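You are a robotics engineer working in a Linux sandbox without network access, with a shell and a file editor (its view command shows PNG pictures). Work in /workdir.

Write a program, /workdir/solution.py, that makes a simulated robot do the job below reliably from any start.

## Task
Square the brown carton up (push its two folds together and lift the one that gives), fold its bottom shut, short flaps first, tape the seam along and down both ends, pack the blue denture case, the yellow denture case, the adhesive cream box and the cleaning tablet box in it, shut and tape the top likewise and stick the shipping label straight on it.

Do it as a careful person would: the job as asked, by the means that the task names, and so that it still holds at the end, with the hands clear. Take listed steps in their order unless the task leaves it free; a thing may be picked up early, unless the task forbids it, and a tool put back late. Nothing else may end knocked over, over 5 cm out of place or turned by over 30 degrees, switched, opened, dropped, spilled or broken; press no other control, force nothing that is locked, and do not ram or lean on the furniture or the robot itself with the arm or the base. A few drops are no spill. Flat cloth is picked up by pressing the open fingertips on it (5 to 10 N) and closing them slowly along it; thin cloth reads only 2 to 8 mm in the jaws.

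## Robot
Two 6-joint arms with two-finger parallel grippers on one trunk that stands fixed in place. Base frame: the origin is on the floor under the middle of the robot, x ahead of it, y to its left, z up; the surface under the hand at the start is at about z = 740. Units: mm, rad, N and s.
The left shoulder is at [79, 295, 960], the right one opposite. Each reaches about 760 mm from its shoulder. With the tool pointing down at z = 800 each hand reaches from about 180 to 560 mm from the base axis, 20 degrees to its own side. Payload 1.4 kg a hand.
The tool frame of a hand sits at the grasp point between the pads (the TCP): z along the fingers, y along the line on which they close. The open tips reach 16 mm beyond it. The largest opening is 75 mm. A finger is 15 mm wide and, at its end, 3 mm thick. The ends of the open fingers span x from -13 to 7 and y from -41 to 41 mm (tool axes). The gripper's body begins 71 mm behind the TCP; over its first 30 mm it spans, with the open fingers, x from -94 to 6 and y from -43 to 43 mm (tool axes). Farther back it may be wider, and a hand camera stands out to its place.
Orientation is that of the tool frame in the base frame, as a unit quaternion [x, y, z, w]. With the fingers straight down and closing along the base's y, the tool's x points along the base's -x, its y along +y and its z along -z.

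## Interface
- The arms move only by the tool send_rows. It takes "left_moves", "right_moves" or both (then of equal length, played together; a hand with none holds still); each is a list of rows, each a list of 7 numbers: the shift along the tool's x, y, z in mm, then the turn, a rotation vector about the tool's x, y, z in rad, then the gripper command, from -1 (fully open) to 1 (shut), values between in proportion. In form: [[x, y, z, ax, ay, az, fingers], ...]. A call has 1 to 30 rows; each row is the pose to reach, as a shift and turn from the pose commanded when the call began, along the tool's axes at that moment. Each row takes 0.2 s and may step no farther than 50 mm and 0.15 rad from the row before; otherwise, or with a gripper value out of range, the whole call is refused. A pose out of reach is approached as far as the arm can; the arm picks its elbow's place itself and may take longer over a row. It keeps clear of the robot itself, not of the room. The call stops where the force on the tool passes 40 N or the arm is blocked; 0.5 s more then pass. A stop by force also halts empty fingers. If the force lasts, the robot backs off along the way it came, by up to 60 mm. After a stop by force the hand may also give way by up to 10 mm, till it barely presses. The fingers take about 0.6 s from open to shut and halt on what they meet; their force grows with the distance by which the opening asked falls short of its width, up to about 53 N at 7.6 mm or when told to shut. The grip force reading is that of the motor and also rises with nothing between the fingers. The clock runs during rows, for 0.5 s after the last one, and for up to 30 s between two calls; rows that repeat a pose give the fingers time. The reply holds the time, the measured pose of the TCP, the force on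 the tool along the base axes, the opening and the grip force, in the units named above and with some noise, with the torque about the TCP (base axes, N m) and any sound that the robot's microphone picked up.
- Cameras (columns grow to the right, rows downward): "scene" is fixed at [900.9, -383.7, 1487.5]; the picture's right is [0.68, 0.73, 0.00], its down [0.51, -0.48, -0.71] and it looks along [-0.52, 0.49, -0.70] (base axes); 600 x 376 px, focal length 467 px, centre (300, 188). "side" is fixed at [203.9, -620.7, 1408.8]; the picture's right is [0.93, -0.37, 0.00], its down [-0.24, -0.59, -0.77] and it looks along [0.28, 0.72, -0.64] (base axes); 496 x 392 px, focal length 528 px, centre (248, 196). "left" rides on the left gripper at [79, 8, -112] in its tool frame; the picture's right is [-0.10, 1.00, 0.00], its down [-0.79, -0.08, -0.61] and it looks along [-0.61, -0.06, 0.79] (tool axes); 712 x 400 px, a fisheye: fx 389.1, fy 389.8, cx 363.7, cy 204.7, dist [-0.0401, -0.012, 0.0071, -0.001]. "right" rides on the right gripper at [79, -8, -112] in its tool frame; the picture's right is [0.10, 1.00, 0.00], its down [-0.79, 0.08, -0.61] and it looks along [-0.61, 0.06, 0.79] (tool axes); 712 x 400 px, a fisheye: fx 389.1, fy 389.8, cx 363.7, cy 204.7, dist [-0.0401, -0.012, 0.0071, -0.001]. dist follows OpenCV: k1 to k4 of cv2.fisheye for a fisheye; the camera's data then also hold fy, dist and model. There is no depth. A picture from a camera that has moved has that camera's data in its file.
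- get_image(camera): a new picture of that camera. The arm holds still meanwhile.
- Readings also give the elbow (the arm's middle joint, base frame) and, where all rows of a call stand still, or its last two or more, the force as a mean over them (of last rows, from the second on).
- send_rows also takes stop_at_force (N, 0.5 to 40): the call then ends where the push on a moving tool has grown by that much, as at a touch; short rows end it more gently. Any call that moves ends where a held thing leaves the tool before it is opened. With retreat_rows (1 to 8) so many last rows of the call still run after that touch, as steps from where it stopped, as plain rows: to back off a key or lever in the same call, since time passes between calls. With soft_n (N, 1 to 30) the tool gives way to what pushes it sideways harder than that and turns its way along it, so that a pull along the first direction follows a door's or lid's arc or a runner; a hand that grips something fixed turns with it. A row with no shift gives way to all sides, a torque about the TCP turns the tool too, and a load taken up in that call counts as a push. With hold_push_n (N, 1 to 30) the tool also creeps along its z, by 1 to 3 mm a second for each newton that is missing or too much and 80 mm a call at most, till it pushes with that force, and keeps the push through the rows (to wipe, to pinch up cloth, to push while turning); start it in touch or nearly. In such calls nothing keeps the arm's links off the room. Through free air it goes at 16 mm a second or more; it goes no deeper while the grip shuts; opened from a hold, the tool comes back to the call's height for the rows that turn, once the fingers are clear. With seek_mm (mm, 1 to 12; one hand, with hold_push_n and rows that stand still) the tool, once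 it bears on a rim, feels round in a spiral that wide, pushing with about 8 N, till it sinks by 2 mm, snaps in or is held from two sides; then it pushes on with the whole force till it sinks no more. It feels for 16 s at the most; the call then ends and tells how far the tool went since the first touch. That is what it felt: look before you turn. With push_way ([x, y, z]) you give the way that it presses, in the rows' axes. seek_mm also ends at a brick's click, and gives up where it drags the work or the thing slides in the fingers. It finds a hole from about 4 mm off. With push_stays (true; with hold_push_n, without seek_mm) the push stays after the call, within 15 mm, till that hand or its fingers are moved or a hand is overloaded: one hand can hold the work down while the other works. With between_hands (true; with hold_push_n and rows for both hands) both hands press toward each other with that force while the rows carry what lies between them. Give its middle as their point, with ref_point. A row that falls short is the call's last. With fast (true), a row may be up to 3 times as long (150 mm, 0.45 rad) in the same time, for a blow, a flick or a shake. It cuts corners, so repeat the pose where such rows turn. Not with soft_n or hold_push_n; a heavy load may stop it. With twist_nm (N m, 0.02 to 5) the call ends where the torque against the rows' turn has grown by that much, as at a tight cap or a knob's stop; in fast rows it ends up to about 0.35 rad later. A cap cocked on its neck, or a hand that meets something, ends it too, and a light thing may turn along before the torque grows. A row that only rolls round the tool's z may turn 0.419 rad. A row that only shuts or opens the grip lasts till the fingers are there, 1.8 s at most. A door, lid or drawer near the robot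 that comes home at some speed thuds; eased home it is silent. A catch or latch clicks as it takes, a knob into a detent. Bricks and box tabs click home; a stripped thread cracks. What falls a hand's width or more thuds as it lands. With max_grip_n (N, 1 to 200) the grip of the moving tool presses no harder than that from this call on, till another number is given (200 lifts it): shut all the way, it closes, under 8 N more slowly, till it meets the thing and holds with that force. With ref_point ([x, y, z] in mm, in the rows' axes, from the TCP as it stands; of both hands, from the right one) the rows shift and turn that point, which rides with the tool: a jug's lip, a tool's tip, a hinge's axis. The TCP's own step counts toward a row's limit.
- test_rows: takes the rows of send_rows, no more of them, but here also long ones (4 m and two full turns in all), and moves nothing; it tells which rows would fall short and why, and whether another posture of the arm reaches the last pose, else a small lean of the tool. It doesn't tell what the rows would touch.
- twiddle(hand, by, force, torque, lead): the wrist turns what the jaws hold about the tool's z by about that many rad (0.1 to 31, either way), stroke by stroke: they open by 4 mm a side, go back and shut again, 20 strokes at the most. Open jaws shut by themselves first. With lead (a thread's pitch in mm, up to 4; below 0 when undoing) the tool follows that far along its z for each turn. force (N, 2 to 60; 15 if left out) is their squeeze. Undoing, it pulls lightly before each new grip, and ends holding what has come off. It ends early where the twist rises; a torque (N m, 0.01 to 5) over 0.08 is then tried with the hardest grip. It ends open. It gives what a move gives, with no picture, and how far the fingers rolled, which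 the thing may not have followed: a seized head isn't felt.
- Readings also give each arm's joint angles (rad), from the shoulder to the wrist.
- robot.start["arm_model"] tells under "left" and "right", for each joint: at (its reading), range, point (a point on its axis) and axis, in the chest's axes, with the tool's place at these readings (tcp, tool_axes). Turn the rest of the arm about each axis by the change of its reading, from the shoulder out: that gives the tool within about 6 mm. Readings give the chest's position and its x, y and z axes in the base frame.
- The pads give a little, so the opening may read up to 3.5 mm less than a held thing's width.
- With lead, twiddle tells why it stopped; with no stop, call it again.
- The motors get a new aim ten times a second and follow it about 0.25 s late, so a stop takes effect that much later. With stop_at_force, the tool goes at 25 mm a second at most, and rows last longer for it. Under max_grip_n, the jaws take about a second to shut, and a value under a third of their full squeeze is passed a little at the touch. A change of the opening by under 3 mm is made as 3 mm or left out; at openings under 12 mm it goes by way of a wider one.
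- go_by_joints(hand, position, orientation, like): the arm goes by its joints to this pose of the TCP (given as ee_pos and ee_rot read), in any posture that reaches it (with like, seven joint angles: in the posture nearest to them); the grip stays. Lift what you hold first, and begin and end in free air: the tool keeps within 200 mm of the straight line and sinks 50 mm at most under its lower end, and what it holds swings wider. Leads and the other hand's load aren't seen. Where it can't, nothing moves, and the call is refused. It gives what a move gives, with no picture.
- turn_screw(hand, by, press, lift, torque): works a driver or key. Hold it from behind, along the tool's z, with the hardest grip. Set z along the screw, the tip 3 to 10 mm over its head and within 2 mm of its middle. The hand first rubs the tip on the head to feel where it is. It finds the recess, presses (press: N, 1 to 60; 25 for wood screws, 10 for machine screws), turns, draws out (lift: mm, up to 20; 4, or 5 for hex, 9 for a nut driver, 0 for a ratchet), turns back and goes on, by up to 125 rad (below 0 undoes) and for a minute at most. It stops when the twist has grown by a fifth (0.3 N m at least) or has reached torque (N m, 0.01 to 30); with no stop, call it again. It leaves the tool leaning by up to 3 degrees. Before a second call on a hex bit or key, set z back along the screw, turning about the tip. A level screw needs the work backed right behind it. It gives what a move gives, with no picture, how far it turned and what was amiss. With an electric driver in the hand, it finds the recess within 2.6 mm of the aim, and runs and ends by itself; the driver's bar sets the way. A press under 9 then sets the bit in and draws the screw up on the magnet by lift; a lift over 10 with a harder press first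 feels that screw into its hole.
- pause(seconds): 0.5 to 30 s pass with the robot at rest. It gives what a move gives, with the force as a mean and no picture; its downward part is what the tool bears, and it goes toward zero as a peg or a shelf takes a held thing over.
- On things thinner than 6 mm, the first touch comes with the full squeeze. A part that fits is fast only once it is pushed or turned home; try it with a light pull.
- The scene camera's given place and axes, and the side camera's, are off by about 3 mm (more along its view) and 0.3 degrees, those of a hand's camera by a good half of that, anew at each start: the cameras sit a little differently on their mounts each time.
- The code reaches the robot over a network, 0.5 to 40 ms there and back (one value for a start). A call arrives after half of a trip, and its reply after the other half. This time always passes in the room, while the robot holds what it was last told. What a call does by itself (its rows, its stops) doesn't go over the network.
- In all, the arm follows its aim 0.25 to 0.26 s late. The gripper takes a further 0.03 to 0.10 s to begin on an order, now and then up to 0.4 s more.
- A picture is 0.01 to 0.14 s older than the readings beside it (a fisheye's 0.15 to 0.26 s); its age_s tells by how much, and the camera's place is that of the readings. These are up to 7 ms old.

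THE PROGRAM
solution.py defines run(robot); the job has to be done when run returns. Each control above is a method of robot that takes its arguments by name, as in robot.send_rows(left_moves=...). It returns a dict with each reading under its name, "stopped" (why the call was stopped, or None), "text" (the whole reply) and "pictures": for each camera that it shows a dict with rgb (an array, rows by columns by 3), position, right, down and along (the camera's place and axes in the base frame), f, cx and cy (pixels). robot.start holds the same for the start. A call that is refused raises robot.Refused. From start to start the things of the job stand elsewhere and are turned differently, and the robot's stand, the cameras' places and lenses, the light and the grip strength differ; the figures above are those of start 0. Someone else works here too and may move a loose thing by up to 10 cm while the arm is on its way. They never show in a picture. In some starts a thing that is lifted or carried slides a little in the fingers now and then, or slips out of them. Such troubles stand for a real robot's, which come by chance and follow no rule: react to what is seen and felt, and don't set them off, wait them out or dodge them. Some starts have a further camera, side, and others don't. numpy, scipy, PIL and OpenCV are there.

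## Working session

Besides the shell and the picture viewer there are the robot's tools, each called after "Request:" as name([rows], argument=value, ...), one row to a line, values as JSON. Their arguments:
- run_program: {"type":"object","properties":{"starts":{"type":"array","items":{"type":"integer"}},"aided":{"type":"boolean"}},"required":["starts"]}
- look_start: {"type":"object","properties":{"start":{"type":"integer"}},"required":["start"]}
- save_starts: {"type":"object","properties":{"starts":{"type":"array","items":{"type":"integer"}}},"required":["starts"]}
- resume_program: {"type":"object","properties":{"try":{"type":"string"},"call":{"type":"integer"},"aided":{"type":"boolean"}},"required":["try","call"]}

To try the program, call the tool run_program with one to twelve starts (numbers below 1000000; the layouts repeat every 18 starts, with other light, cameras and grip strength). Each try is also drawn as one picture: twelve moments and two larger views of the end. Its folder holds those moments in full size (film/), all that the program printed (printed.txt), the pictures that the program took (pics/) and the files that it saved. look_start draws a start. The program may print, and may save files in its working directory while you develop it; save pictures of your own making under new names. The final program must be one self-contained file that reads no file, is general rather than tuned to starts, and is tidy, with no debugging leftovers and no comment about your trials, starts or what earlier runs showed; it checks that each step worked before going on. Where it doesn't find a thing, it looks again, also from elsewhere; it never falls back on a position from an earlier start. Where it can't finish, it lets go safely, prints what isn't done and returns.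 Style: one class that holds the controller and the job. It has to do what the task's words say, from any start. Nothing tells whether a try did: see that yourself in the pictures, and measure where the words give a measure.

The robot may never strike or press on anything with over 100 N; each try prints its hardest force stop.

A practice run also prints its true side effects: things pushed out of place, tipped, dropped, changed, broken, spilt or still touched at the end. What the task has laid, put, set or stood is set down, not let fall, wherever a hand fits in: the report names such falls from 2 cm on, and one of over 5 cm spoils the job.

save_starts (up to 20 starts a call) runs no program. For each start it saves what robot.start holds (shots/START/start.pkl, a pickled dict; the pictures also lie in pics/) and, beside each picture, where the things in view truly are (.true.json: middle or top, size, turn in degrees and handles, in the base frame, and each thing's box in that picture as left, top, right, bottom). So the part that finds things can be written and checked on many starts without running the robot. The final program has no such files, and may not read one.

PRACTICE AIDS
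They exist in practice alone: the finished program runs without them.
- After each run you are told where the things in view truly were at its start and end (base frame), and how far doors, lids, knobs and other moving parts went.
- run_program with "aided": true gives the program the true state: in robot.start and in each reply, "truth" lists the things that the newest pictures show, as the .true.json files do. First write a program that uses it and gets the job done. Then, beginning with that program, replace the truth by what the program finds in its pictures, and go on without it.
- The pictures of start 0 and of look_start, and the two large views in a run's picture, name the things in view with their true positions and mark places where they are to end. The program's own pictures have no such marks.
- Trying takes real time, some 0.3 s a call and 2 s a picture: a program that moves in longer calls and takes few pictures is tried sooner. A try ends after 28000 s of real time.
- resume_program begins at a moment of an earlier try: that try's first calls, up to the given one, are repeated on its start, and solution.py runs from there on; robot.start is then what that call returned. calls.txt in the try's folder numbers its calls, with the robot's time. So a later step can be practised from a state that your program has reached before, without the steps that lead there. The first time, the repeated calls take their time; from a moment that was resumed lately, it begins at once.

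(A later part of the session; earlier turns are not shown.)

```bash
cd /workdir && cat f/20_arm.py f/dev0.py f/dev1.py
```

```text
class Packer:
    """The controller of both arms, and the job."""

    def __init__(self, robot):
        self.robot, self.now = robot, robot.start
        self.error = {hand: USUAL_ERROR for hand in HANDS}
        self.sent = {hand: self.reading(hand) for hand in HANDS}
        self.goal = {hand: self.pose(hand) for hand in HANDS}
        self.opening = {hand: min(self.now[hand + "_opening"], 75) for hand in HANDS}
        self.bias = {hand: np.zeros(6) for hand in HANDS}
        self.drag = {hand: np.zeros(6) for hand in HANDS}
        self.push = {hand: (np.zeros(3), TIP) for hand in HANDS}
        self.rub = {hand: np.zeros(3) for hand in HANDS}
        self.weight = {hand: (np.zeros(3), TIP) for hand in HANDS}
        self.carried = {hand: np.zeros((0, 4)) for hand in HANDS}
        self.things, self.heard = {}, ""

    # The arms

    def call(self, name, **arguments):
        self.now = {**self.now, **getattr(self.robot, name)(**arguments)}
        self.heard += "".join(line for line in self.now["text"].splitlines() if line.startswith("heard"))
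        self.noted(name, arguments)  #DEV

    def reading(self, hand):
        return vec(*self.now[hand + "_ee_pos"]), Rotation.from_quat(self.now[hand + "_ee_rot"]).as_matrix()

    def angles(self, hand):
        return solve(hand, self.reading(hand))[0]

    def lag(self, hand):
        return solve(hand, self.sent[hand])[0] - self.angles(hand)

    def link_angles(self, hand):
        """The motors' angles, less what the gears give under the load."""
        lag = self.lag(hand)
        return self.angles(hand) - 0.04 * lag - vec(0.12, 0, 0, 0, 0, 0) * np.tanh(10 * lag)

    def pose(self, hand):
        return true_pose(hand, self.link_angles(hand), self.error[hand])

    def point(self, hand, spot=TIP):
        return within(self.pose(hand), (spot, EYE))[0]

    def behind(self, hand):
        return size(self.pose(hand)[0] - self.goal[hand][0])

    def torque(self, hand, q, load):
        return apply(jacobian(hand, q, load[1])[..., :3], load[0])

    def felt(self, hand, spot=TIP):
        """The force that the tool exerts at that spot, besides bearing what it holds."""
        q = self.angles(hand)
        torque = STIFFNESS * self.lag(hand) - self.torque(hand, q, self.weight[hand]) - FRICTION * self.drag[hand]
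        return np.linalg.lstsq(jacobian(hand, q, spot)[:, :3] / FRICTION[:, None], torque / FRICTION, rcond=None)[0]

    def resume(self, hand):
        """Makes the pose where the hand stands its command again."""
        place, axes = self.sent[hand] = self.reading(hand)
        try:
            self.call("go_by_joints", hand=hand, position=place.tolist(), orientation=Rotation.from_matrix(axes).as_quat().tolist())
        except self.robot.Refused:
            pass
        self.goal[hand], self.bias[hand] = self.pose(hand), np.zeros(6)

    def send(self, paths, **options):
        """Plays the paths' rows, each led by as much as friction and loads hold the arm back."""
        commands = {}
        for hand, path in paths.items():
            q = motor_angles(hand, joined(self.goal[hand], path), self.error[hand])[0]
            drags = []
            for change in np.diff(q, axis=0):
                self.drag[hand] = np.clip(self.drag[hand] + change / 0.2, -1, 1)
                drags.append(self.drag[hand])
            before = solve(hand, self.sent[hand])[0]
            loads = self.weight[hand], (self.push[hand][0] + self.rub[hand], self.push[hand][1])
            lead = self.bias[hand] + sum(self.torque(hand, q, load) for load in loads) / STIFFNESS
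            lead += 0.7 * FRICTION / STIFFNESS * np.array(drags[:1] + drags)
            lead += times(np.linspace(1, 0, len(q)) ** 2, before - q[0] - lead[0])
            commands[hand], self.goal[hand] = np.clip(q + lead, JOINT_LOW + 0.3, JOINT_HIGH - 0.3), row(path, -1)
        poses = [chain(hand, q)[0] for hand, q in commands.items()]
        strides = np.max([np.maximum(size(np.diff(p, axis=0)) / 45, size(spun(back(R[:-1]) @ R[1:])) / 8) for p, R in poses], 0)
        marks = np.concatenate([k + np.arange(1, n + 1) / n for k, n in enumerate(strides.astype(int) + 1)])
        for part in np.array_split(marks, -(-len(marks) // 30)):
            moves = {}
            for hand, q in commands.items():
                path = chain(hand, vec(*(np.interp(part, np.arange(len(q)), joint) for joint in q.T)))[0]
                place, axes = within(inverse(self.sent[hand]), path)
                moves[hand + "_moves"] = np.c_[place, rad(spun(axes)), np.full(len(part), 1 - self.opening[hand] / 37.5)].tolist()
                self.sent[hand] = row(path, -1)
            self.call("send_rows", **moves, **options)
            if self.now["stopped"] or "out of reach" in self.now["text"]:
                let_go = "left the tool" in self.now["text"]
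                for hand in paths:
                    self.resume(hand)
                reached = sum(size(rows(path)[0] - self.goal[hand][0]) for hand, path in paths.items()).argmin()
                return let_go and self.send({hand: row(path, slice(reached, None)) for hand, path in paths.items()}, **options)
        return True

    def spaced(self, paths, step):
        """The paths from the hands' goals on, with equal numbers of rows at most one step apart."""
        count = max(len(rows(path)[0]) for path in paths.values())
        ways = {hand: joined(self.goal[hand], row(path, np.minimum(np.arange(count), len(rows(path)[0]) - 1))) for hand, path in paths.items()}
        legs = {hand: (np.diff(p, axis=0), spun(R[1:] @ back(R[:-1]))) for hand, (p, R) in ways.items()}
        steps = np.max([np.maximum(size(shift) / step, size(swing) / min(step / 2.5, 7)) for shift, swing in legs.values()], 0).astype(int) + 1
        leg, share = np.repeat(np.arange(count), steps), np.concatenate([np.arange(1, n + 1) / n for n in steps])
        return {hand: (p[leg] + times(share, legs[hand][0][leg]), spin(times(share, legs[hand][1][leg])) @ R[leg]) for hand, (p, R) in ways.items()}

    def move(self, step=15, **paths):
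        return self.send(self.spaced(paths, step))

    def correct(self, hand):
        """Leads the arm on by what it still lacks of its goal; while it pushes, only by a force across the push."""
        q, (force, spot) = self.link_angles(hand), self.push[hand]
        lack = motor_angles(hand, self.goal[hand], self.error[hand])[0] - q
        if force.any():
            motion, plane = jacobian(hand, q, spot)[:, :3], np.linalg.svd(force[None])[2][1:]
            motion = motion @ plane.T
            rub = plane @ self.rub[hand] + 0.7 * np.linalg.solve(motion.T @ (motion / STIFFNESS[:, None]), lack @ motion)
            self.rub[hand] = rub @ plane / max(1, size(rub) / 12)
        else:
            torque = STIFFNESS * (self.bias[hand] + 0.8 * lack)
            self.bias[hand] = torque / max(1, *np.abs(torque / MOST_TORQUE)) / STIFFNESS

    def settle(self, *hands, rounds=2):
        for _ in range(rounds):
            for hand in hands:
                self.correct(hand)
            self.send({hand: self.goal[hand] for hand in hands})

    def follow(self, step=8, **paths):
        """Goes along the paths row by row, and corrects the arms after each. It ends where one is held back."""
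        paths = self.spaced(paths, step)
        for k in range(len(next(iter(paths.values()))[0])):
            if not self.send({hand: row(path, k) for hand, path in paths.items()}) or max(map(self.behind, paths)) > 25:
                say("BLOCKED", self.calls, *map(self.behind, paths))  #DEV
                if getattr(self, "strict", 0) and "truth" in self.now and type(self.robot).__name__ != "Fake": self.show("", "lr"); self.peek(); raise SystemError("blocked")  #DEV
                return False
            for hand in paths:
                self.correct(hand)
        return True

    def press(self, hand, force, spot=TIP):
        self.push[hand], self.rub[hand] = (np.array(force, float), spot), self.rub[hand] * np.any(force)

    def relax(self, *hands):
        for hand in hands:
            self.push[hand], self.rub[hand], self.bias[hand] = (np.zeros(3), TIP), np.zeros(3), np.zeros(6)

    def jaws(self, hand, opening, **options):
        self.opening[hand] = opening
        self.send({hand: row(self.goal[hand], [0] * 5)}, **options)
        return self.now[hand + "_opening"]

    # Keeping clear

    def spheres(self, hand, path, opening=0):
        """Spheres that cover the arm along a path, the fingertips first, and its margin to the limits."""
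        path = rows(path)
        q, margin = motor_angles(hand, path, self.error[hand])
        finger = FINGER + (0, opening / 2, 0, 0)
        tool = np.vstack([np.stack([finger, finger * (1, -1, 1, 1)], 1).reshape(-1, 4), PALM, self.carried[hand]])
        _, axes, (shoulder, elbow, fourth, wrist) = chain(hand, q + self.error[hand][:6])
        forearm = -230 * (axes @ turn(EY, -q[..., 3]))[..., 2]
        arm = [(wrist - 62 * axes[..., 0], 42), ((wrist + fourth) / 2 - 45 * axes[..., 0], 30), (elbow, 48), (0.4 * shoulder + 0.6 * elbow, 38)]
        arm += [(fourth + share * forearm, 43) for share in np.linspace(0, 1, 5)]
        links = np.stack([centre for centre, _ in arm], -2) + self.error[hand][6:9]
        centres = np.concatenate([path[0][..., None, :] + tool[:, :3] @ back(path[1]), links], -2)
        return centres, np.r_[tool[:, 3], [radius for _, radius in arm]], margin

    def standing(self, hand):
        return self.spheres(hand, self.goal[hand], self.opening[hand])

    def room(self, *without):
        return TRUNK + [box for name, box in self.things.items() if name not in without]

    def gaps(self, spheres, boxes, arms=(), table=TABLE):
        """For each pose, the least distance from the limits, the table, the boxes and other arms."""
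        return least(2.5 * spheres[2] - 5, (spheres[0][..., 2] - spheres[1]).min(-1) - table,
                     *(box_gap(spheres, box).min(-1) for box in boxes), *(sphere_gap(spheres, arm) - 6 for arm in arms))

    def slant_gaps(self, spheres, *boxes):
        """The same for boxes that the fingertips touch: near the tips, a small distance counts for more."""
        share = np.clip(size(spheres[0] - spheres[0][..., :4, :].mean(-2, keepdims=True)) / 150, 0.05, 1)
        return least(*((box_gap(spheres, box) / share)[..., TIP_SPHERES:].min(-1) for box in boxes))

    def plan_pair(self, arm, *bounds):
        """For each hand, the parameters at which arm gives it the best score, with its spheres clear of the other's."""
        ways, others = {}, []
        for hand in HANDS * 2:
            def score(*way):
                spheres, own = arm(hand, *way)
                return own + least(30, *(sphere_gap(spheres, other).min(-1) for other in others)) - 30

            ways[hand], best = search(score, *bounds, crowd=64)
            others = [arm(hand, *ways[hand][:, None, None])[0]]
            say("pair", hand, ways[hand], best)  #DEV
        return ways

    def travel(self, hand, pose, opening=None, boxes=None):
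        """Goes through free air, along a curve of the joints that keeps clear of everything."""
        opening = self.opening[hand] if opening is None else opening
        boxes, other = self.room() if boxes is None else boxes, [self.standing(OTHER[hand])]
        first, last = motor_angles(hand, joined(self.goal[hand], pose), self.error[hand])[0]

        def curve(bulge, count=19):
            t, bulge = np.linspace(0, 1, count)[:, None], vec(*bulge)
            q = first + (last - first) * t + 3 * t * (1 - t) * ((1 - t) * bulge[..., :6] + t * bulge[..., 6:])
            return true_pose(hand, np.clip(q, JOINT_LOW, JOINT_HIGH), self.error[hand])

        def score(*bulge):
            path = curve(bulge)
            gaps = self.gaps(self.spheres(hand, path, max(opening, self.opening[hand])), boxes, other)
            run = np.cumsum(size(np.diff(path[0], axis=-2, prepend=path[0][..., :1, :])), -1)
            wanted = least(35, gaps[..., :1] + run / 4, gaps[..., -1:] + (run[..., -1:] - run) / 4)
            return (gaps - wanted).min(-1) - np.abs(vec(*bulge)).sum((-1, -2)) / 25 - run[..., -1] / 100

        bulge, best = np.zeros(12), score(*np.zeros((12, 1, 1)))[0]
        for reach in (20, 45, 80):
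            if best < -9 - reach / 10:
                bulge, best = max((bulge, best), search(score, *[(-reach, reach)] * 12, crowd=48, rounds=10), key=lambda found: found[1])
        say("travel", hand, round(best), self.gaps(self.spheres(hand, curve(bulge), opening), boxes, other)[::3].round()) if best < -15 else 0  #DEV
        self.relax(hand)
        self.opening[hand] = opening
        path = curve(bulge, 41)
        count = int(np.maximum(size(np.diff(path[0], axis=0)) / 28, size(spun(path[1][1:] @ back(path[1][:-1]))) / 6).sum()) + 3
        return self.send({hand: row(curve(bulge, count), slice(1, None))})

    def park(self, hand):
        pose = vec(300, 330 * SIDE[hand], 1020), leaning(25, 0, 0)
        if size(self.goal[hand][0] - pose[0]) > 20:
            self.travel(hand, pose)

    def travel_both(self, poses, opening):
        gaps = {hand: sphere_gap(self.spheres(hand, pose, opening), self.standing(OTHER[hand])).min() for hand, pose in poses.items()}
        first = max(gaps, key=gaps.get)
        if gaps[first] < 30:
            self.park(OTHER[first])
        for hand in first, OTHER[first]:
            self.travel(hand, poses[hand], opening)


import pickle
np.set_printoptions(precision=1, suppress=True, linewidth=200)
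DBG = open("dbg.txt", "w")
TRUTH, LOG, STATES = {}, [], open("states.pkl", "wb")


def say(*a):
    print(*[round(float(k), 1) if isinstance(k, (float, np.floating)) else k for k in a], file=DBG, flush=True)

    def noted(self, name, arguments):
        self.calls = getattr(self, "calls", 0) + 1
        pickle.dump((self.calls, pickle.dumps({"was": {k: v for k, v in self.now.items() if k not in ("pictures", "text")}, **{k: v for k, v in vars(self).items() if k not in ("robot", "now", "views", "was") and not callable(v)}})), STATES)
        STATES.flush()
        for t in self.now.get("truth") or []:
            TRUTH[t["name"].replace("brown carton ", "")] = t
        extra = [l for l in self.now["text"].split("\n") if l and not l.startswith(("time", "left_", "right_", "chest", "left joints", "right joints", "stops so far", "hardest press"))]
        if extra == ["heard: rip"]:
            print("rip%d" % self.calls, end=" ", file=DBG, flush=True)
        elif extra and name != "get_image":
            say("TEXT", self.calls, *extra)

    def show(self, tag="", hands="", ref=None):
        T = {t["name"].replace("brown carton ", ""): t for t in self.now.get("truth") or []}
        out = [self.calls, tag] + ["".join(w[0] for w in n.split()).replace("f", "F", n.startswith("front")) + "=%d" % t["now"] for n, t in sorted(T.items())
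                                   if "now" in t and "door" not in n and "back wall" != n != "right wall" and abs(t["now"]) > 1.5]
        if "inside" in T:
            out += [T["inside"]["top"], "%d" % T["inside"]["yaw"]]
        elif ref is not None:
            out += [((vec(*T[n]["centre"]) - ref[0]) @ ref[1]).round() for n in ("back wall", "brown carton") if n in T][:1]
        if "brown carton" in T:
            out += ["t%d" % T["brown carton"]["tilt"]]
        for h in HANDS:
            if h[0] in hands:
                p, R = self.pose(h)
                spot = self.push[h][1]
                G = EYE if ref is None else ref[1]
                out += ["|" + h[0], ((self.point(h, spot) - (0 if ref is None else ref[0])) @ G).round() + 0, "e", ((self.point(h, spot) - within(self.goal[h], (spot, EYE))[0]) @ G).round() + 0,
                        round(size(spun(R @ self.goal[h][1].T))), "F", (self.felt(h, spot) @ G).round() + 0]
        say(*out)

    def peek(self, *cameras):
        for camera in cameras or ("side", "scene"):
            if camera in self.robot.start["pictures"] or camera != "side" or True:
                try:
                    self.call("get_image", camera=camera)
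                except self.robot.Refused:
                    pass

    def true_carton(self, z=860):
        for n in ("inside", "brown carton", "left wall", "right wall"):
            TRUTH.pop(n, None)
        self.peek()
        T = TRUTH
        if "inside" in T:
            c, X = vec(*T["inside"]["top"]), turn(EZ, T["inside"]["yaw"]) @ EX
            c = c + X * 70 * sin(90 - T.get("left wall", T.get("right wall", {"now": 90}))["now"])
        else:
            l, r = vec(*T["left wall"]["centre"]), vec(*T["right wall"]["centre"])
            c, X = (l + r) / 2, unit(l - r)
        c[2] = z
        return c, turn(EZ, heading(X if X[1] + X[0] > 0 else -X))

    def start5(self):
        self.error = {"left": vec(-0.3, 0.4, -0.2, 3.7, -0.5, 0.9, 13.2, 1.1, -4.3, -0.8, 1, -0.1, -0.6, 0.5, -0.1, -0.1, 0.0),
                      "right": vec(-0.1, 1.1, -0.7, 2.6, -0.6, 0.9, 10.2, -2.0, -3.5, -1.2, 1, -2.7, -1.0, 0, 0, 0, 0)}
        for n, c, s, yaw in (("blue", (568, 219, 758), (78, 58, 36), -82), ("yellow", (569, 84, 758), (78, 58, 36), 11), ("cream", (366, -171, 752), (105, 30, 24), 144),
                             ("tablets", (573, -31, 757), (70, 45, 34), -102), ("feeder", (543, -159, 778), (120, 144, 76), -86), ("gun", (418, 395, 769), (307, 125, 58), 9)):
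            self.things[n] = vec(*c), turn(EZ, yaw), vec(*s) / 2
        self.things["wall"] = within((vec(395, 111, 740), turn(EZ, 4)), (vec(0, 885, 400), EYE, vec(2000, 500, 1000)))
        self.things["leaflet"] = within((vec(395, 111, 740), turn(EZ, 4)), (vec(380, 0, 130), EYE, vec(100, 400, 135)))
        for h in HANDS:
            self.resume(h)

    def restore(self):
        vars(self).update(pickle.loads(SAVED))

    def true_box(self):
        """Full pose from the truth: z toward the bottom flaps."""
        TRUTH.clear()
        self.peek()
        model = {"brown carton": vec(0, 71.5, 0), "back wall": vec(0, -71.5, 0), "left wall": vec(97, 0, 0), "right wall": vec(-97, 0, 0)}
        for name, facing in (("left", 0), ("front", 90), ("right", 180), ("back", 270)):
            for end, z in (("bottom", 1), ("top", -1)):
                n = "%s %s flap" % (name, end)
                if n in TRUTH:
                    model[n] = flap((np.zeros(3), EYE), facing, TRUTH[n]["now"])[0] * (1.02, 1.02, z)
        A, B = (np.array(v, float) for v in zip(*[(p, TRUTH[n]["centre"]) for n, p in model.items() if n in TRUTH]))
        R = Rotation.align_vectors(B - B.mean(0), A - A.mean(0))[0].as_matrix()
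        return B.mean(0) - R @ A.mean(0), R

    def lab(self, tag, ref):
        self.peek("side", "right")
        t = TRUTH.get("shipping label")
        if t: say("   label", (vec(*t["centre"]) - ref[0]) @ ref[1], wrap(t["yaw"] - heading(ref[1][:, 0]), 90), {k: v for k, v in t.items() if k in ("tilt", "foot_top_z", "size")})
        self.show(tag, "r", ref)
```

```bash
cd /workdir && cat f/50_close.py f/55_turn.py f/60_gun.py
```

```text
    # Folding

    def spread_long_flaps(self, carton):
        """Bends both long flaps outward, so that they are out of the short ones' way."""
        room = self.room("carton") + [flap(carton, end, 0) for end in (0, 180)]

        def gripping(hand, slant, along, side, angle=vec(0, 0, -40, SPREAD), out=vec(105, 52, 52, 105)):
            return flap_grip(carton, 90 * SIDE[hand], angle, slant, along, out, side)

        def arm(hand, *way):
            spheres = self.spheres(hand, gripping(hand, *way), 36)
            return spheres, least(self.gaps(spheres, room), 20).min(-1) - np.abs(vec(*way)).sum((-1, -2)) / 40

        ways = self.plan_pair(arm, (-50, 50), (-50, 50), (-1, 1))

        def hands(angle, out=52):
            return {hand: gripping(hand, *way, angle, out) for hand, way in ways.items()}

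        self.things["carton"] = body(carton, 118)
        self.travel_both(hands(0, 105), 45)
        self.settle(*HANDS, rounds=1)
        self.move(8, **hands(0))
        self.opening.update(left=0, right=0)
        self.move(**hands(np.zeros(4)))
        self.move(**hands(-42))
        self.show("spread", "lr", carton)  #DEV
        self.relax(*HANDS)
        self.move(**hands(SPREAD))
        self.opening.update(left=30, right=30)
        self.move(**hands(np.full(3, SPREAD)))
        self.move(**hands(SPREAD, 110))
        self.show("spread")  #DEV

    def fold_short_flaps(self, carton, spread):
        """A hand to each flap, so that their pushes cancel. They go well past level, as the card springs back."""
        room, folding = self.room("carton") + [flap(carton, side, spread) for side in (90, -90)], np.linspace(-20, 121, 13)
        facing = {"left": 0, "right": 180}

        def pushing(hand, x, y, roll, dx, dy):
            share = np.linspace(0, 1, 13)
            return tool_at(on_flap(carton, facing[hand], folding, 0, 53 - 6 * share), leaning(x + share * dx, y + share * dy, roll))

        def arm(hand, *way):
            spheres = self.spheres(hand, pushing(hand, *way))
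            gaps = least(self.gaps(spheres, room), self.slant_gaps(spheres, *(flap(carton, end, folding.clip(-5)) for end in (0, 180))), 18)
            return spheres, gaps.min(-1) - (np.hypot(*way[:2]) / 5 + np.hypot(*way[3:]) / 30)[:, 0]

        paths = {hand: pushing(hand, *way) for hand, way in self.plan_pair(arm, (-40, 60), (-60, 60), (-180, 180), (-30, 30), (-30, 30)).items()}
        self.things["carton"] = body(carton, 118)
        self.travel_both({hand: shifted(row(path, 0), 12 * SIDE[hand] * carton[1][:, 0]) for hand, path in paths.items()}, 0)
        self.settle(*HANDS, rounds=1)
        for k, angle in enumerate(folding):
            for hand in HANDS:
                self.press(hand, -np.clip(angle / 3, 0, 4.5) * flap(carton, facing[hand], angle)[1][:, 0])
            if not self.follow(20, **{hand: row(path, k) for hand, path in paths.items()}):
                break
        self.call("pause", seconds=8)
        self.show("short %d" % folding[k], "lr", carton)  #DEV
        self.relax(*HANDS)
        self.move(20, **{hand: row(path, slice(k, None, -1)) for hand, path in paths.items()})
        self.show("shorts free")  #DEV

    def fold_long_flaps(self, carton, target, spread):
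        """The right hand sets the carton to the target by its right flap and rolls that over the short flaps, which the left keeps down.
        Then the left hand folds the other flap."""
        room, rolled, folding = self.room("carton"), np.linspace(spread, 60, 4), np.linspace(spread - 20, 97, 12)
        yielding = np.interp(folding, (-5, 15, 35), (60, 52, 43))

        def spanning(sideways, lean, across):
            return within(target, tool_at(vec(0, across, np.full(4, 42)), turn(EX, sideways) @ turn(EY, lean) @ frame(-EZ, EX)))

        def pushing(along, x, y, roll, dx, dy):
            share = np.linspace(0, 1, 12)
            return tool_at(on_flap(target, 90, folding, along, 54), leaning(x + share * dx, y + share * dy, roll))

        def first(slant, where, *span):
            free = joined(flap_grip(carton, -90, spread, slant, where, vec(100, 52)), flap_grip(target, -90, 44, slant, where, vec(52, 115)))
            right, left = self.spheres("right", flap_grip(target, -90, rolled, slant, where), 4), self.spheres("left", spanning(*span), 75)
            return least(self.gaps(self.spheres("right", free, 45), room).min(-1), self.gaps(right, room, [left]).min(-1), 20,
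                         box_gap(right, body(target)).min((-1, -2)) + 12, self.gaps(left, room).min(-1),
                         self.gaps(left, [flap(target, 90, spread), flap(target, -90, rolled)]).min(-1) + 5) \
                - (abs(where / 20) + abs(span[1] / 3) + abs(span[2] / 20))[:, 0]

        def second(*way):
            left, right = self.spheres("left", pushing(*way)), self.spheres("right", rolling(yielding), 4)
            gaps = least(self.gaps(left, room, [right]), self.slant_gaps(left, flap(target, 90, folding.clip(spread - 5))), 18)
            return gaps.min(-1) - (abs(way[0]) / 10 + np.hypot(*way[1:3]) / 6 + np.hypot(*way[4:]) / 30)[:, 0]

        def rolling(angle, out=52, place=target):
            return flap_grip(place, -90, angle, slant, where, out)

        (slant, where, *span), best = search(first, (20, 75), (-75, -20), (-45, 10), (-4, 4), (0, 40))
        say("long", vec(slant, where, *span), best)  #DEV
        way, best = search(second, (-70, 0), (-40, 60), (-60, 60), (-180, 180), (-30, 30), (-30, 30))
        say("second", way, best)  #DEV
        holding, path = row(spanning(*span), 0), pushing(*way)
        self.things["carton"] = body(carton, 118)
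        self.park("left")
        self.travel("right", rolling(spread, 100, carton), 45)
        self.follow(20, right=rolling(spread, 52, carton))
        self.jaws("right", 0)
        self.show("gripped", "r", carton)  #DEV
        self.move(10, right=joined(shifted(self.goal["right"], 3 * EZ), shifted(rolling(spread), 3 * EZ), rolling(spread)))
        self.settle("right")
        self.show("set", "r", target)  #DEV
        self.things["carton"] = body(target, 80)
        self.travel("left", withdrawn(holding, 125), 75, self.room() + [flap(target, side, spread) for side in (90, -90)])
        self.follow(25, left=withdrawn(holding, 25))
        self.follow(10, left=holding)
        self.settle("left", rounds=1)
        self.show("shorts", "l", target)  #DEV
        self.follow(16, left=holding, right=rolling(rolled[1:]))
        self.show("roll", "lr", target)  #DEV
        self.relax("left")
        self.move(left=withdrawn(holding, 125))
        self.things["carton"] = body(target, 120)
        self.travel("left", shifted(row(path, 0), 20 * target[1][:, 1]), 0, self.room() + [flap(target, 90, spread)])
        self.settle("left", rounds=1)
        self.show("outside", "lr", target)  #DEV
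        for k, angle in enumerate(folding):
            force = np.clip((angle - spread) / 2, 0, 6) * flap(target, 90, angle)[1][:, 0]
            self.press("left", -force)
            self.press("right", force * (1, 1, 0))
            self.move(20, left=row(path, k), right=rolling(yielding[k]))
            self.correct("left")
            self.show("push %d" % angle, "lr", target)  #DEV
        self.relax("right")
        self.jaws("right", 25)
        self.move(right=rolling(vec(40, 25), 115))
        self.show("both", "lr", target)  #DEV
        self.relax("left")
        self.move(left=joined(row(path, [10, 8, 6]), shifted(row(path, 6), 70 * EZ)))
        self.show("creased", "", target)  #DEV

    def hold_shut(self, carton):
        """The right hand comes down on the rims of both long flaps."""
        self.park("left")
        self.travel("right", across_seam(carton, 30, 11, 100, 60), 14)
        for k in range(4):
            self.follow(12, right=row(across_seam(carton, 30, vec(-4, -32, -20, 0), vec(72, 60, 34, 0), vec(60, 56, 44, 38)), k))
            self.show("down", "r", carton)  #DEV
        self.relax("right")
        self.press("right", -11 * EZ, HEEL)
        self.settle("right")
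        self.things["carton"] = body(carton)
        self.show("hold", "r", carton)  #DEV

    def turn_over(self, place):
        """Both hands pinch the long walls, set the carton straight and tumble it forward by quarter turns till it stands on its bottom."""
        for _ in range(5):
            carton = self.true_box()
            carton = within(carton, (np.zeros(3), turn(EZ, 180 * (carton[1][1, 1] < 0))))
            yaw = heading(carton[1][:, 1]) - 90
            pitch = round(heading((turn(EZ, -yaw) @ carton[1])[::-2, 2]) / 90) % 4 * 90
            say("carton", carton[0], yaw, pitch)  #DEV
            if pitch == 180:
                return
            if abs(yaw) > 20 or size((carton[0] - place)[:2]) > 60:
                self.tumble(carton, place, pitch, pitch, (0, 10))
            else:
                self.tumble(carton, place + (30 - pitch / 3) * EX, pitch, pitch + 90, (0, -34) if pitch else (-40, -10))

    def tumble(self, carton, place, first, last, spot, skew=0):
        room, share, yaw = self.room("carton"), np.linspace(0, 1, 7), heading(carton[1][:, 1]) - 90
        pitches = first + share * (last - first)
        places = carton[0] + times(share, place - carton[0])
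        places[:, 2] = TABLE + 97 * abs(sin(pitches)) + np.maximum(119 * cos(pitches), -50 * cos(pitches))
        places[1:-1, 2] += 8

        def carrying(swing):
            return places, turn(EZ, yaw + share * (swing - yaw)) @ turn(EY, pitches)

        def pinching(hand, swing, cone, aim, off=0):
            point, axes = within(carrying(swing), (vec(spot[0], SIDE[hand] * (72 + off), spot[1]), turn(EY, aim - first - (pitches - first) / 6)))
            return tool_at(point, axes @ turn(EX, SIDE[hand] * (90 - cone)))

        def score(swing, *ways):
            arms = [self.spheres(hand, pinching(hand, swing, *way)) for hand, way in zip(HANDS, (ways[:2], ways[2:]))]
            return least(self.gaps(arms[0], room, arms[1:]), self.gaps(arms[1], room), 35).min(-1) - (ways[0] + ways[2] + 4 * abs(swing - straight))[:, 0] / 10

        straight = heading(place - 60 * EX) / 2 + skew
        (swing, *ways), best = search(score, (straight - 25, straight + 25), *[(43, 60), (85, 190)] * 2, crowd=64)
        say("tumble", vec(swing, *ways), best)  #DEV
        path, ways = carrying(swing), dict(zip(HANDS, (ways[:2], ways[2:])))

        def hands(k, off=1):
            return {hand: row(pinching(hand, swing, *ways[hand], off), k) for hand in HANDS}

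        self.things["carton"] = within(row(path, 0), (vec(0, 0, -35), EYE, vec(97, 72, 85)))
        self.travel_both(hands(0, 30), 0)
        self.follow(15, **hands(0, 12))
        self.settle(*HANDS, rounds=1)
        self.move(4, **hands(0))
        for k in range(7):
            for hand in HANDS:
                self.press(hand, -9 * SIDE[hand] * path[1][k, :, 1])
            self.follow(20, **hands(k))
            say("   .", self.calls, pitches[k], TRUTH.get("brown carton", {}).get("foot_top_z"), self.felt("left"), self.felt("right"))  #DEV
            if size(self.point("left") - self.point("right")) < 135:
                break
        self.relax(*HANDS)
        self.move(**hands([k] * 3))
        self.move(6, **hands(k, 30))
        self.things["carton"] = within(row(path, k), (vec(0, 0, -35), EYE, vec(97, 72, 85)))

    # The tape gun

    def take_gun(self, gun, facing):
        grip = within(gun, gun_grip(facing))
        self.things["gun"] = (*gun, vec(153, 62, 29))
        self.travel("left", withdrawn(grip, 70), 55)
        self.follow(15, left=withdrawn(grip, 25))
        self.move(6, left=grip)
        width = self.jaws("left", 0)
        say("gun width", width)  #DEV
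        self.gun_hold = inverse(gun_grip(facing))
        self.carried["left"] = np.c_[within(self.gun_hold, (GUN_SPHERES[:, :3], EYE))[0], GUN_SPHERES[:, 3]]
        self.weight["left"] = GUN_WEIGHT * EZ, within(self.gun_hold, (vec(35, 0, -5), EYE))[0]
        del self.things["gun"]
        self.follow(left=shifted(grip, 15 * EZ))

    def holding_gun(self, gun):
        return within(gun, inverse(self.gun_hold))

    def lay_gun(self, gun):
        grip = self.holding_gun(gun)
        self.follow(left=shifted(grip, 4 * EZ))
        self.weight["left"], self.carried["left"] = (np.zeros(3), TIP), np.zeros((0, 4))
        self.relax("left")
        self.move(5, left=grip)
        self.jaws("left", 55)
        self.move(left=withdrawn(grip, 70))
        self.things["gun"] = (*gun, vec(153, 62, 29))

    def taping_place(self, carton):
        """A place for the carton, at which the left hand can draw the gun over it and the right hand can hold it."""
        room, grip = self.room("carton"), gun_grip(1)
        others = [box for name, box in self.things.items() if name != "carton"]

        def placed(u, v, yaw):
            return within(self.bench, (vec(u, v, carton[0][2] - TABLE), EYE))[0], turn(EZ, yaw)

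        def score(*where):
            place = placed(*where)
            gun, foot = gun_on(place, *SEAM.T[:3]), spheres_at(place, FOOTPRINT + (0, 0, TABLE - carton[0][2], 0))
            holder = self.spheres("right", across_seam(place, vec(55, 55, -15), vec(26, 92, 0), vec(0, 60, 0), 45), 36)
            return least(self.gaps(self.spheres("left", within(gun, grip)), room).min(-1), self.gaps(holder, room).min(-1), 30,
                         box_gap(spheres_at(gun, GUN_SPHERES), TRUNK[0]).min((-1, -2)) + 12, self.on_bench(foot) + 15,
                         *(box_gap(foot, box).min((-1, -2)) - 10 for box in others)) \
                - (size(place[0][..., :2] - (410, 45)) / 15 + abs(where[2] - 35) / 5)[:, 0]

        where, best = search(score, (-40, 130), (-130, 100), (15, 70))
        say("station", where, placed(*where)[0], best)  #DEV
        return placed(*where)

    def on_bench(self, spheres):
        """How far the spheres stay behind the table's near edge."""
        return ((spheres[0] - self.bench[0]) @ self.bench[1][:, 0]).min((-1, -2)) + 140

    def tape(self, carton):
        """Draws the gun up the near end, along the seam and down the far end, and tips it there to cut."""
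        spot = within(self.gun_hold, (ROLLER, EYE))[0]

        def roll(*stations, harder=1):
            self.heard = ""
            for along, up, slope, *push in SEAM[list(stations)]:
                self.press("left", carton[1] @ vec(push[0], 0, push[1]) * harder, spot)
                self.follow(12 if any(push) else 25, left=self.holding_gun(gun_on(carton, along, up, slope)))
                self.show("tape", "l", carton)  #DEV
            return "rip" in self.heard

        self.travel("left", self.holding_gun(gun_on(carton, *SEAM[0, :3])))
        self.settle("left", rounds=1)
        roll(1, 2, 3)
        roll(4, 5, 6, 7, 8)
        self.relax("right")
        self.move(right=across_seam(carton, vec(30, 30, -15), vec(0, 100, 100), vec(25, 50, 50)))
        roll(9)
        self.move(right=across_seam(carton, -15, 14, 25))
        self.follow(12, right=across_seam(carton, -15, 14, 3))
        self.press("right", -11 * EZ, HEEL)
        self.settle("right", rounds=1)
        roll(10, 11, 12, 13, 14)
        roll(15)
        self.relax(*HANDS)
        self.move(left=self.holding_gun(gun_on(carton, 150, vec(0, 90), 55)), right=across_seam(carton, -15, vec(14, 100), vec(30, 70)))
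```

```bash
cd /workdir && cat f/70_pack.py f/80_label.py lib.py m.sh e.sh p.sh fake.py
```

```text
    # Packing

    def plan_carry(self, name, laying, bounds, boxes, slant):
        """The best way to pick a box up, with the jaws slanting by that much at most, and to bring it down the path that laying gives."""
        box, room, plans = self.things[name], self.room(name), []
        half, wide = box[2], min(75, 2 * box[2][1] + 24)
        for hand, facing, flip in itertools.product(HANDS, (0, 180), (0, 180)):
            def paths(along, lean, tilt, twist, *way):
                grip = tool_at(vec(along, 0, half[2] - 12 - abs(tilt) * half[1] / 90), turn(EY, lean) @ frame(-EZ, EY))
                taking = within((box[0], box[1] @ turn(EZ, facing + twist) @ turn(EX, tilt)), grip)
                laid = laying(flip, tilt, *way)
                return joined(withdrawn(taking, 60), taking, shifted(taking, 60 * EZ)), within(laid, grip), laid

            def score(along, lean, tilt, twist, *way):
                taking, placing, laid = paths(along, lean, tilt, twist, *way)
                corners = laid[0][..., None, :] + CORNERS * half @ back(laid[1]), np.zeros(8)
                return least(self.gaps(self.spheres(hand, taking, wide), room, table=TABLE - 8).min(-1) - 2, 12,
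                             3 * self.gaps(self.spheres(hand, placing, 2 * half[1] + 8), boxes, table=TABLE - 8).min(-1) - 3,
                             *(box_gap(corners, other).min((-1, -2)) + 4 for other in boxes)) \
                    - (abs(along) / 8 + abs(lean) / 30 + abs(tilt) / 4 + abs(twist) / 6)[:, 0]

            if size((box[0] - vec(60, 300 * SIDE[hand], 0))[:2]) < 720:
                way, best = search(score, (-15, 15), (-55, 55), (-slant, slant), (-12, 12), *bounds, crowd=64, rounds=10)
                plans.append((best, hand, *paths(*way)))
                self.last = getattr(self, "last", []) + [(round(best), hand[0], facing, flip, way.round())]  #DEV
        return max(plans, key=lambda plan: plan[0])

    def plan_packing(self, name, carton):
        (*slot, yaw, play), half, out = SLOTS[name], GOODS[name] / 2, np.linspace(0, 1, 6)

        def laying(flip, slant, tilt, pitch, slide, *entry):
            axes = turn(EZ, yaw + flip) @ spin(vec(tilt * (1 - out / 2), pitch, 0))
            low = np.maximum(apply(np.abs(axes), half)[..., 2] + 2, half[2] + (16 if slot[2] < -40 else 8))
            places = times(1 - out, vec(*slot) + times(slide, turn(EZ, yaw)[:, 0])) + times(out, vec(*entry, 135))
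            return within(carton, (places + times(low, EZ), axes))

        return self.plan_carry(name, laying, [(-27, 27), (-10, 10), (-play, play), (-50, 50), (-30, 30)], self.room(name, "carton") + walls(carton), 6)

    def plan_fetching(self, name, carton):
        """A way to set a box down beside the carton, where it is easier to take."""
        half = GOODS[name] / 2

        def laying(flip, slant, x, y, yaw):
            yaw = yaw + heading(vec(x - 60, y - 300 * np.sign(y - carton[0][1]), 0))
            return resting(vec(x, y, TABLE + vec(2, 60)), turn(EZ, yaw + flip) @ turn(EX, slant / 2), half)

        x, y = carton[0][:2]
        return self.plan_carry(name, laying, [(x - 60, x + 120), (y - 260, y + 260), (-30, 30)], [grown(box, 15) for box in self.room(name)], 20)

    def carry(self, name, plan):
        """Carries a box as planned; tells whether it stayed in the jaws."""
        _, hand, taking, placing, laid = plan
        half = GOODS[name] / 2
        self.park(OTHER[hand])
        self.travel(hand, row(taking, 0), min(75, 2 * half[1] + 24))
        self.follow(20, **{hand: withdrawn(row(taking, 1), 22)})
        self.move(5, **{hand: row(taking, 1)})
        self.settle(hand, rounds=1)
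        self.show("at " + name, hand[0], self.things[name])  #DEV
        held = abs(self.jaws(hand, 0, max_grip_n=12) - 2 * half[1]) < 9
        say("width", self.now[hand + "_opening"], self.now[hand + "_grip_force"])  #DEV
        if not held:
            self.jaws(hand, 75)
            self.move(**{hand: row(taking, 0)})
            return False
        del self.things[name]
        self.carried[hand] = np.c_[within(within(inverse(row(placing, 0)), row(laid, 0)), (CORNERS * (half - 8), EYE))[0], np.full(8, 12)]
        self.move(**{hand: row(taking, 2)})
        self.travel(hand, row(placing, -1))
        held = self.now[hand + "_opening"] > 2 * half[1] - 9
        if held:
            self.settle(hand, rounds=1)
            for k in range(len(rows(placing)[0]) - 2, -1, -1):
                self.move(9, **{hand: row(placing, k)})
                k or self.show("down", hand[0]) or say("     item", vec(*TRUTH[name]["centre"]) - row(laid, k)[0], TRUTH[name]["tilt"])  #DEV
            self.peek("scene", hand)  #DEV
            self.jaws(hand, 2 * half[1] + 8, max_grip_n=200)
            self.move(12, **{hand: placing})
        self.carried[hand] = np.zeros((0, 4))
        return held

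    def pack(self):
        for name in GOODS:
            for _ in range(2):
                carton = self.true_carton(790)
                self.things["carton"] = body(carton, 118)
                self.things[name] = vec(*TRUTH[name]["centre"]), turn(EZ, TRUTH[name]["yaw"]), GOODS[name] / 2
                say(name, (self.things[name][0] - carton[0]) @ carton[1], TRUTH[name]["tilt"], wrap(TRUTH[name]["yaw"] - heading(carton[1][:, 0]), 180), "carton", carton[0], heading(carton[1][:, 0]))  #DEV
                if box_gap((self.things[name][0][None], 0), self.things["carton"]) < 0:
                    del self.things[name]
                    break
                plan = self.plan_packing(name, carton)
                say("plan", plan[:2])  #DEV
                self.carry(name, plan)

    # The label

    def stick_label(self, label, carton):
        """The right hand peels the label off by its free end and lays it on the carton; the left rubs it down."""
        room, spot = self.room("feeder", "carton"), within(carton, (vec(0, 0, 50), EYE))

        def taking(pitch, yaw, side):
            return joined(label_grip(label, pitch, yaw, side, vec(45, 0)), label_grip(shifted(label, times(vec(25, 110), EZ)), pitch + 15, yaw, side, vec(-5, -30)))

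        def laying(pitch, yaw, side):
            return label_grip(shifted(spot, times(vec(120, 70, 25, 8), EZ)), pitch, yaw, side, vec(-70, -45, -8, 0))

        def score(low, steep, *way):
            arm = self.spheres("right", taking(low, *way), 24)
            return least(self.gaps(arm, room + [body(carton)]).min(-1), self.gaps(self.spheres("right", laying(steep, *way)), room).min(-1), 20) \
                - (low / 5 + abs(steep - 35) / 5 + abs(way[0]) / 6)[:, 0]

        (low, steep, *way), best = search(score, (0, 45), (30, 50), (-50, 50), (-1, 1))
        say("label", vec(low, steep, *way), best)  #DEV
        self.things["carton"] = body(carton)
        self.park("left")
        path = taking(low, *way)
        self.travel("right", row(path, 0), 24)
        self.settle("right")
        self.peek("right")  #DEV
        self.follow(12, right=row(path, 1))
        self.jaws("right", 0)
        self.lab("gripped", label)  #DEV
        self.move(6, right=row(path, 2))
        self.lab("peeling", label)  #DEV
        self.move(6, right=row(path, 3))
        self.lab("peeled", label)  #DEV
        path = laying(steep, *way)
        self.travel("right", row(path, 0))
        self.settle("right")
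        self.lab("over", spot)  #DEV
        for k in 1, 2, 3:
            self.follow(15, right=row(path, k))
            self.lab("laying", spot)  #DEV
        still = [self.standing("right")]

        def rubbing(x, y, roll, along=vec(45, 0), up=0):
            return within(spot, tool_at(vec(along, 0, up), leaning(x, y, roll)))

        def score(*lean):
            return least(self.gaps(self.spheres("left", rubbing(*lean), 40), room, still).min(-1), 25) - abs(lean[0] / 3)[:, 0]

        lean, best = max((search(score, (-25, 25), (0, 0), (roll - 1, roll + 1), rounds=2) for roll in (0, 180)), key=lambda found: found[1])
        say("rub", lean, best)  #DEV
        self.travel("left", rubbing(*lean, 45, 30), 40)
        for along in 45, 20, -5, -30, -50:
            if along == -5:
                self.jaws("right", 10)
                self.move(5, right=label_grip(shifted(spot, 8 * EZ), steep, *way, 50))
                self.lab("let go", spot)  #DEV
                self.move(right=withdrawn(self.goal["right"], 60))
                self.park("right")
            self.move(left=rubbing(*lean, along, 15))
            self.settle("left", rounds=1)
            self.move(5, left=rubbing(*lean, along, -1))
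            self.press("left", -6 * EZ)
            self.settle("left", rounds=1)
            self.show("dab", "l", spot)  #DEV
            self.relax("left")
            self.move(left=rubbing(*lean, along, 15))
        self.park("left")
        self.lab("done", spot)  #DEV
"""Loads the dev build for offline tests."""
import sys, subprocess, json
import fake
import solution as S
from solution import *
S.DBG = sys.stdout
def packer():
    b = Packer(fake.Fake({"left": (vec(330, 300, 1000), leaning(20, 0, 0)), "right": (vec(300, -250, 1000), leaning(20, 0, 0))}))
    return b
def states(run):
    import glob, pickle
    f, out = open(glob.glob('runs/%s*/states.pkl' % run)[0], 'rb'), {}
    try:
        while True:
            n, s = pickle.load(f); out[n] = pickle.loads(s)
    except EOFError:
        return out
def truth(s):
    import glob
    T = {}
    for f in glob.glob('shots/%d/pics/*.true.json' % s):
        t = json.load(open(f))
        for x in (t if isinstance(t, list) else t['things']): T[x['name'].replace('brown carton ', '')] = x
    return T
def flat_of(T):
    f = T['front bottom flap']; v = vec(*f['axis']) * (1, 1, 0); v = unit(v); u = np.cross(v, EZ); c = vec(*f['pivot']) + 48 * u - 70 * v; c[2] = 740
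    return c, turn(EZ, heading(u))
def layout(s):
    b = packer(); T = truth(s); flat = flat_of(T)
    for n in GOODS:
        b.things[n] = vec(*T[n]['centre']), turn(EZ, T[n]['yaw']), GOODS[n] / 2
    L = T['shipping label']; R = turn(EZ, L['yaw']); d = R[:, 1] * np.sign(R[:, 1] @ flat[1][:, 0])
    b.label = vec(*L['centre']), turn(EZ, heading(d))
    b.things['feeder'] = within(b.label, (vec(13, 0, -37), EYE, vec(72, 60, 38)))
    g = T.get('red tape gun'); b.gun = (vec(*g['centre']), turn(EZ, g['yaw'])) if g else within(flat, (vec(45, 282, 29), turn(EZ, 5)))
    b.things['gun'] = (*b.gun, vec(153, 62, 29))
    import pickle; b.bench = pickle.load(open('bench.pkl', 'rb'))[s]
    if not g: b.gun = within(b.bench, (vec(45, 282, 29), turn(EZ, 5))); b.things['gun'] = (*b.gun, vec(153, 62, 29))
    b.things.update({n: within(b.bench, x) for n, x in FURNITURE.items()})
    b.flat = flat
    return b
def shot(s):
    import pickle
    return pickle.load(open('shots/%d/start.pkl' % s, 'rb'))
def sheet(ims, cols, path='v/a.png', scale=1):
    h, w = max(i.shape[0] for i in ims), max(i.shape[1] for i in ims); out = np.zeros((h * -(-len(ims) // cols), w * cols, 3), np.uint8)
    for k, i in enumerate(ims): out[k // cols * h:k // cols * h + i.shape[0], k % cols * w:k % cols * w + i.shape[1]] = i
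    cv2.imwrite(path, cv2.resize(out[..., ::-1], None, fx=scale, fy=scale, interpolation=cv2.INTER_AREA))
def rect(view, pose, u=(-300, 700), v=(-700, 500), mm=3, z=0):
    U, V = np.meshgrid(np.arange(u[1], u[0], -mm), np.arange(v[1], v[0], -mm), indexing='ij')
    px = to_pixels(view, within(pose, (vec(U, V, z), EYE))[0]).astype(np.float32)
    return cv2.remap(view['rgb'], px[..., 0], px[..., 1], cv2.INTER_LINEAR)
#!/bin/bash
# dev build: m.sh exp.py [run call]   (with run and call, b.restore() takes up the controller's state of that moment)
cd /workdir; cat f/0*.py f/dev0.py f/1*.py f/2*.py f/dev1.py f/[3-8]*.py "$1" > solution.py 2>/dev/null
[ -n "$2" ] && python3 - "$2" "$3" >> solution.py <<'PY'
import pickle, sys, glob
f = open(glob.glob('runs/%s*/states.pkl' % sys.argv[1])[0], 'rb')
while True:
    n, state = pickle.load(f)
    if n == int(sys.argv[2]):
        print("\nSAVED =", repr(state)); break
PY
python3 -m py_compile solution.py
#!/bin/bash
/workdir/d.sh ${1:-250} ${2:-1} | sed -E 's/ [a-zA-Z]bf=(90|89)//g; s/ lw=87//; s/ \[[0-9 ]*748\] [0-9]* t90//; s/ t90//'
#!/bin/bash
# p.sh n cols scale : montage of the last n pictures of the latest run
d=$(ls -d /workdir/runs/*/ | sort | tail -1); python3 /workdir/mont.py /workdir/v/a.png ${2:-3} ${3:-0.9} $(ls $d/pics/*${4}.png | sort -V | tail -$1)
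"""Runs solution.py against an ideal robot: fake.py [x y psi]"""
import sys, json, time, numpy as np
from scipy.spatial.transform import Rotation as Rot
class Fake:
    fake = 1
    Refused = KeyError
    def __init__(s, poses, truth=()):
        s.P = poses; s.truth = list(truth); s.start = s.reply()
    def reply(s):
        r = dict(stopped=None, text="", pictures={c: None for c in ("left", "right", "scene", "side")}, truth=s.truth)
        for h, (p, R) in s.P.items():
            r.update({h + "_ee_pos": list(p), h + "_ee_rot": list(Rot.from_matrix(R).as_quat()), h + "_opening": 20.0, h + "_contact_force": [0, 0, 0]})
        return r
    def send_rows(s, left_moves=None, right_moves=None, **k):
        for h, m in (("left", left_moves), ("right", right_moves)):
            if m:
                a = np.vstack([np.zeros(7), m]); assert len(m) <= 30 and np.linalg.norm(np.diff(a[:, :3], axis=0), axis=1).max() < 50
                assert (Rot.from_rotvec(a[1:, 3:6]) * Rot.from_rotvec(a[:-1, 3:6]).inv()).magnitude().max() < .15
                p, R = s.P[h]; s.P[h] = p + R @ m[-1][:3], R @ Rot.from_rotvec(m[-1][3:6]).as_matrix()
        return s.reply()
    def go_by_joints(s, hand, position, orientation, **k):
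        s.P[hand] = np.array(position), Rot.from_quat(orientation).as_matrix(); return s.reply()
    def pause(s, **k): return s.reply()
    def get_image(s, **k): return s.reply()
if __name__ == "__main__":
    import solution as S
    S.DBG = sys.stdout
    S.Packer.show = lambda *a, **k: None
    c = [float(a) for a in sys.argv[1:]] or (359, 91, 92, 860)
    S.Packer.true_carton = lambda b, z=860: (S.vec(c[0], c[1], c[3]), S.turn(S.EZ, c[2]))
    T = json.load(open('shots/5/pics/000_scene.true.json')); t = time.time()
    R = (Fake({"left": (S.vec(330, 300, 1000), S.leaning(20, 0, 0)), "right": (S.vec(300, -250, 1000), S.leaning(20, 0, 0))}, T if isinstance(T, list) else T['things']))
    if hasattr(S, 'SAVED'):
        import pickle; R.P = dict(pickle.loads(S.SAVED)['sent']); R.start = R.reply()
    S.run(R)
    print(round(time.time() - t), 's')
```

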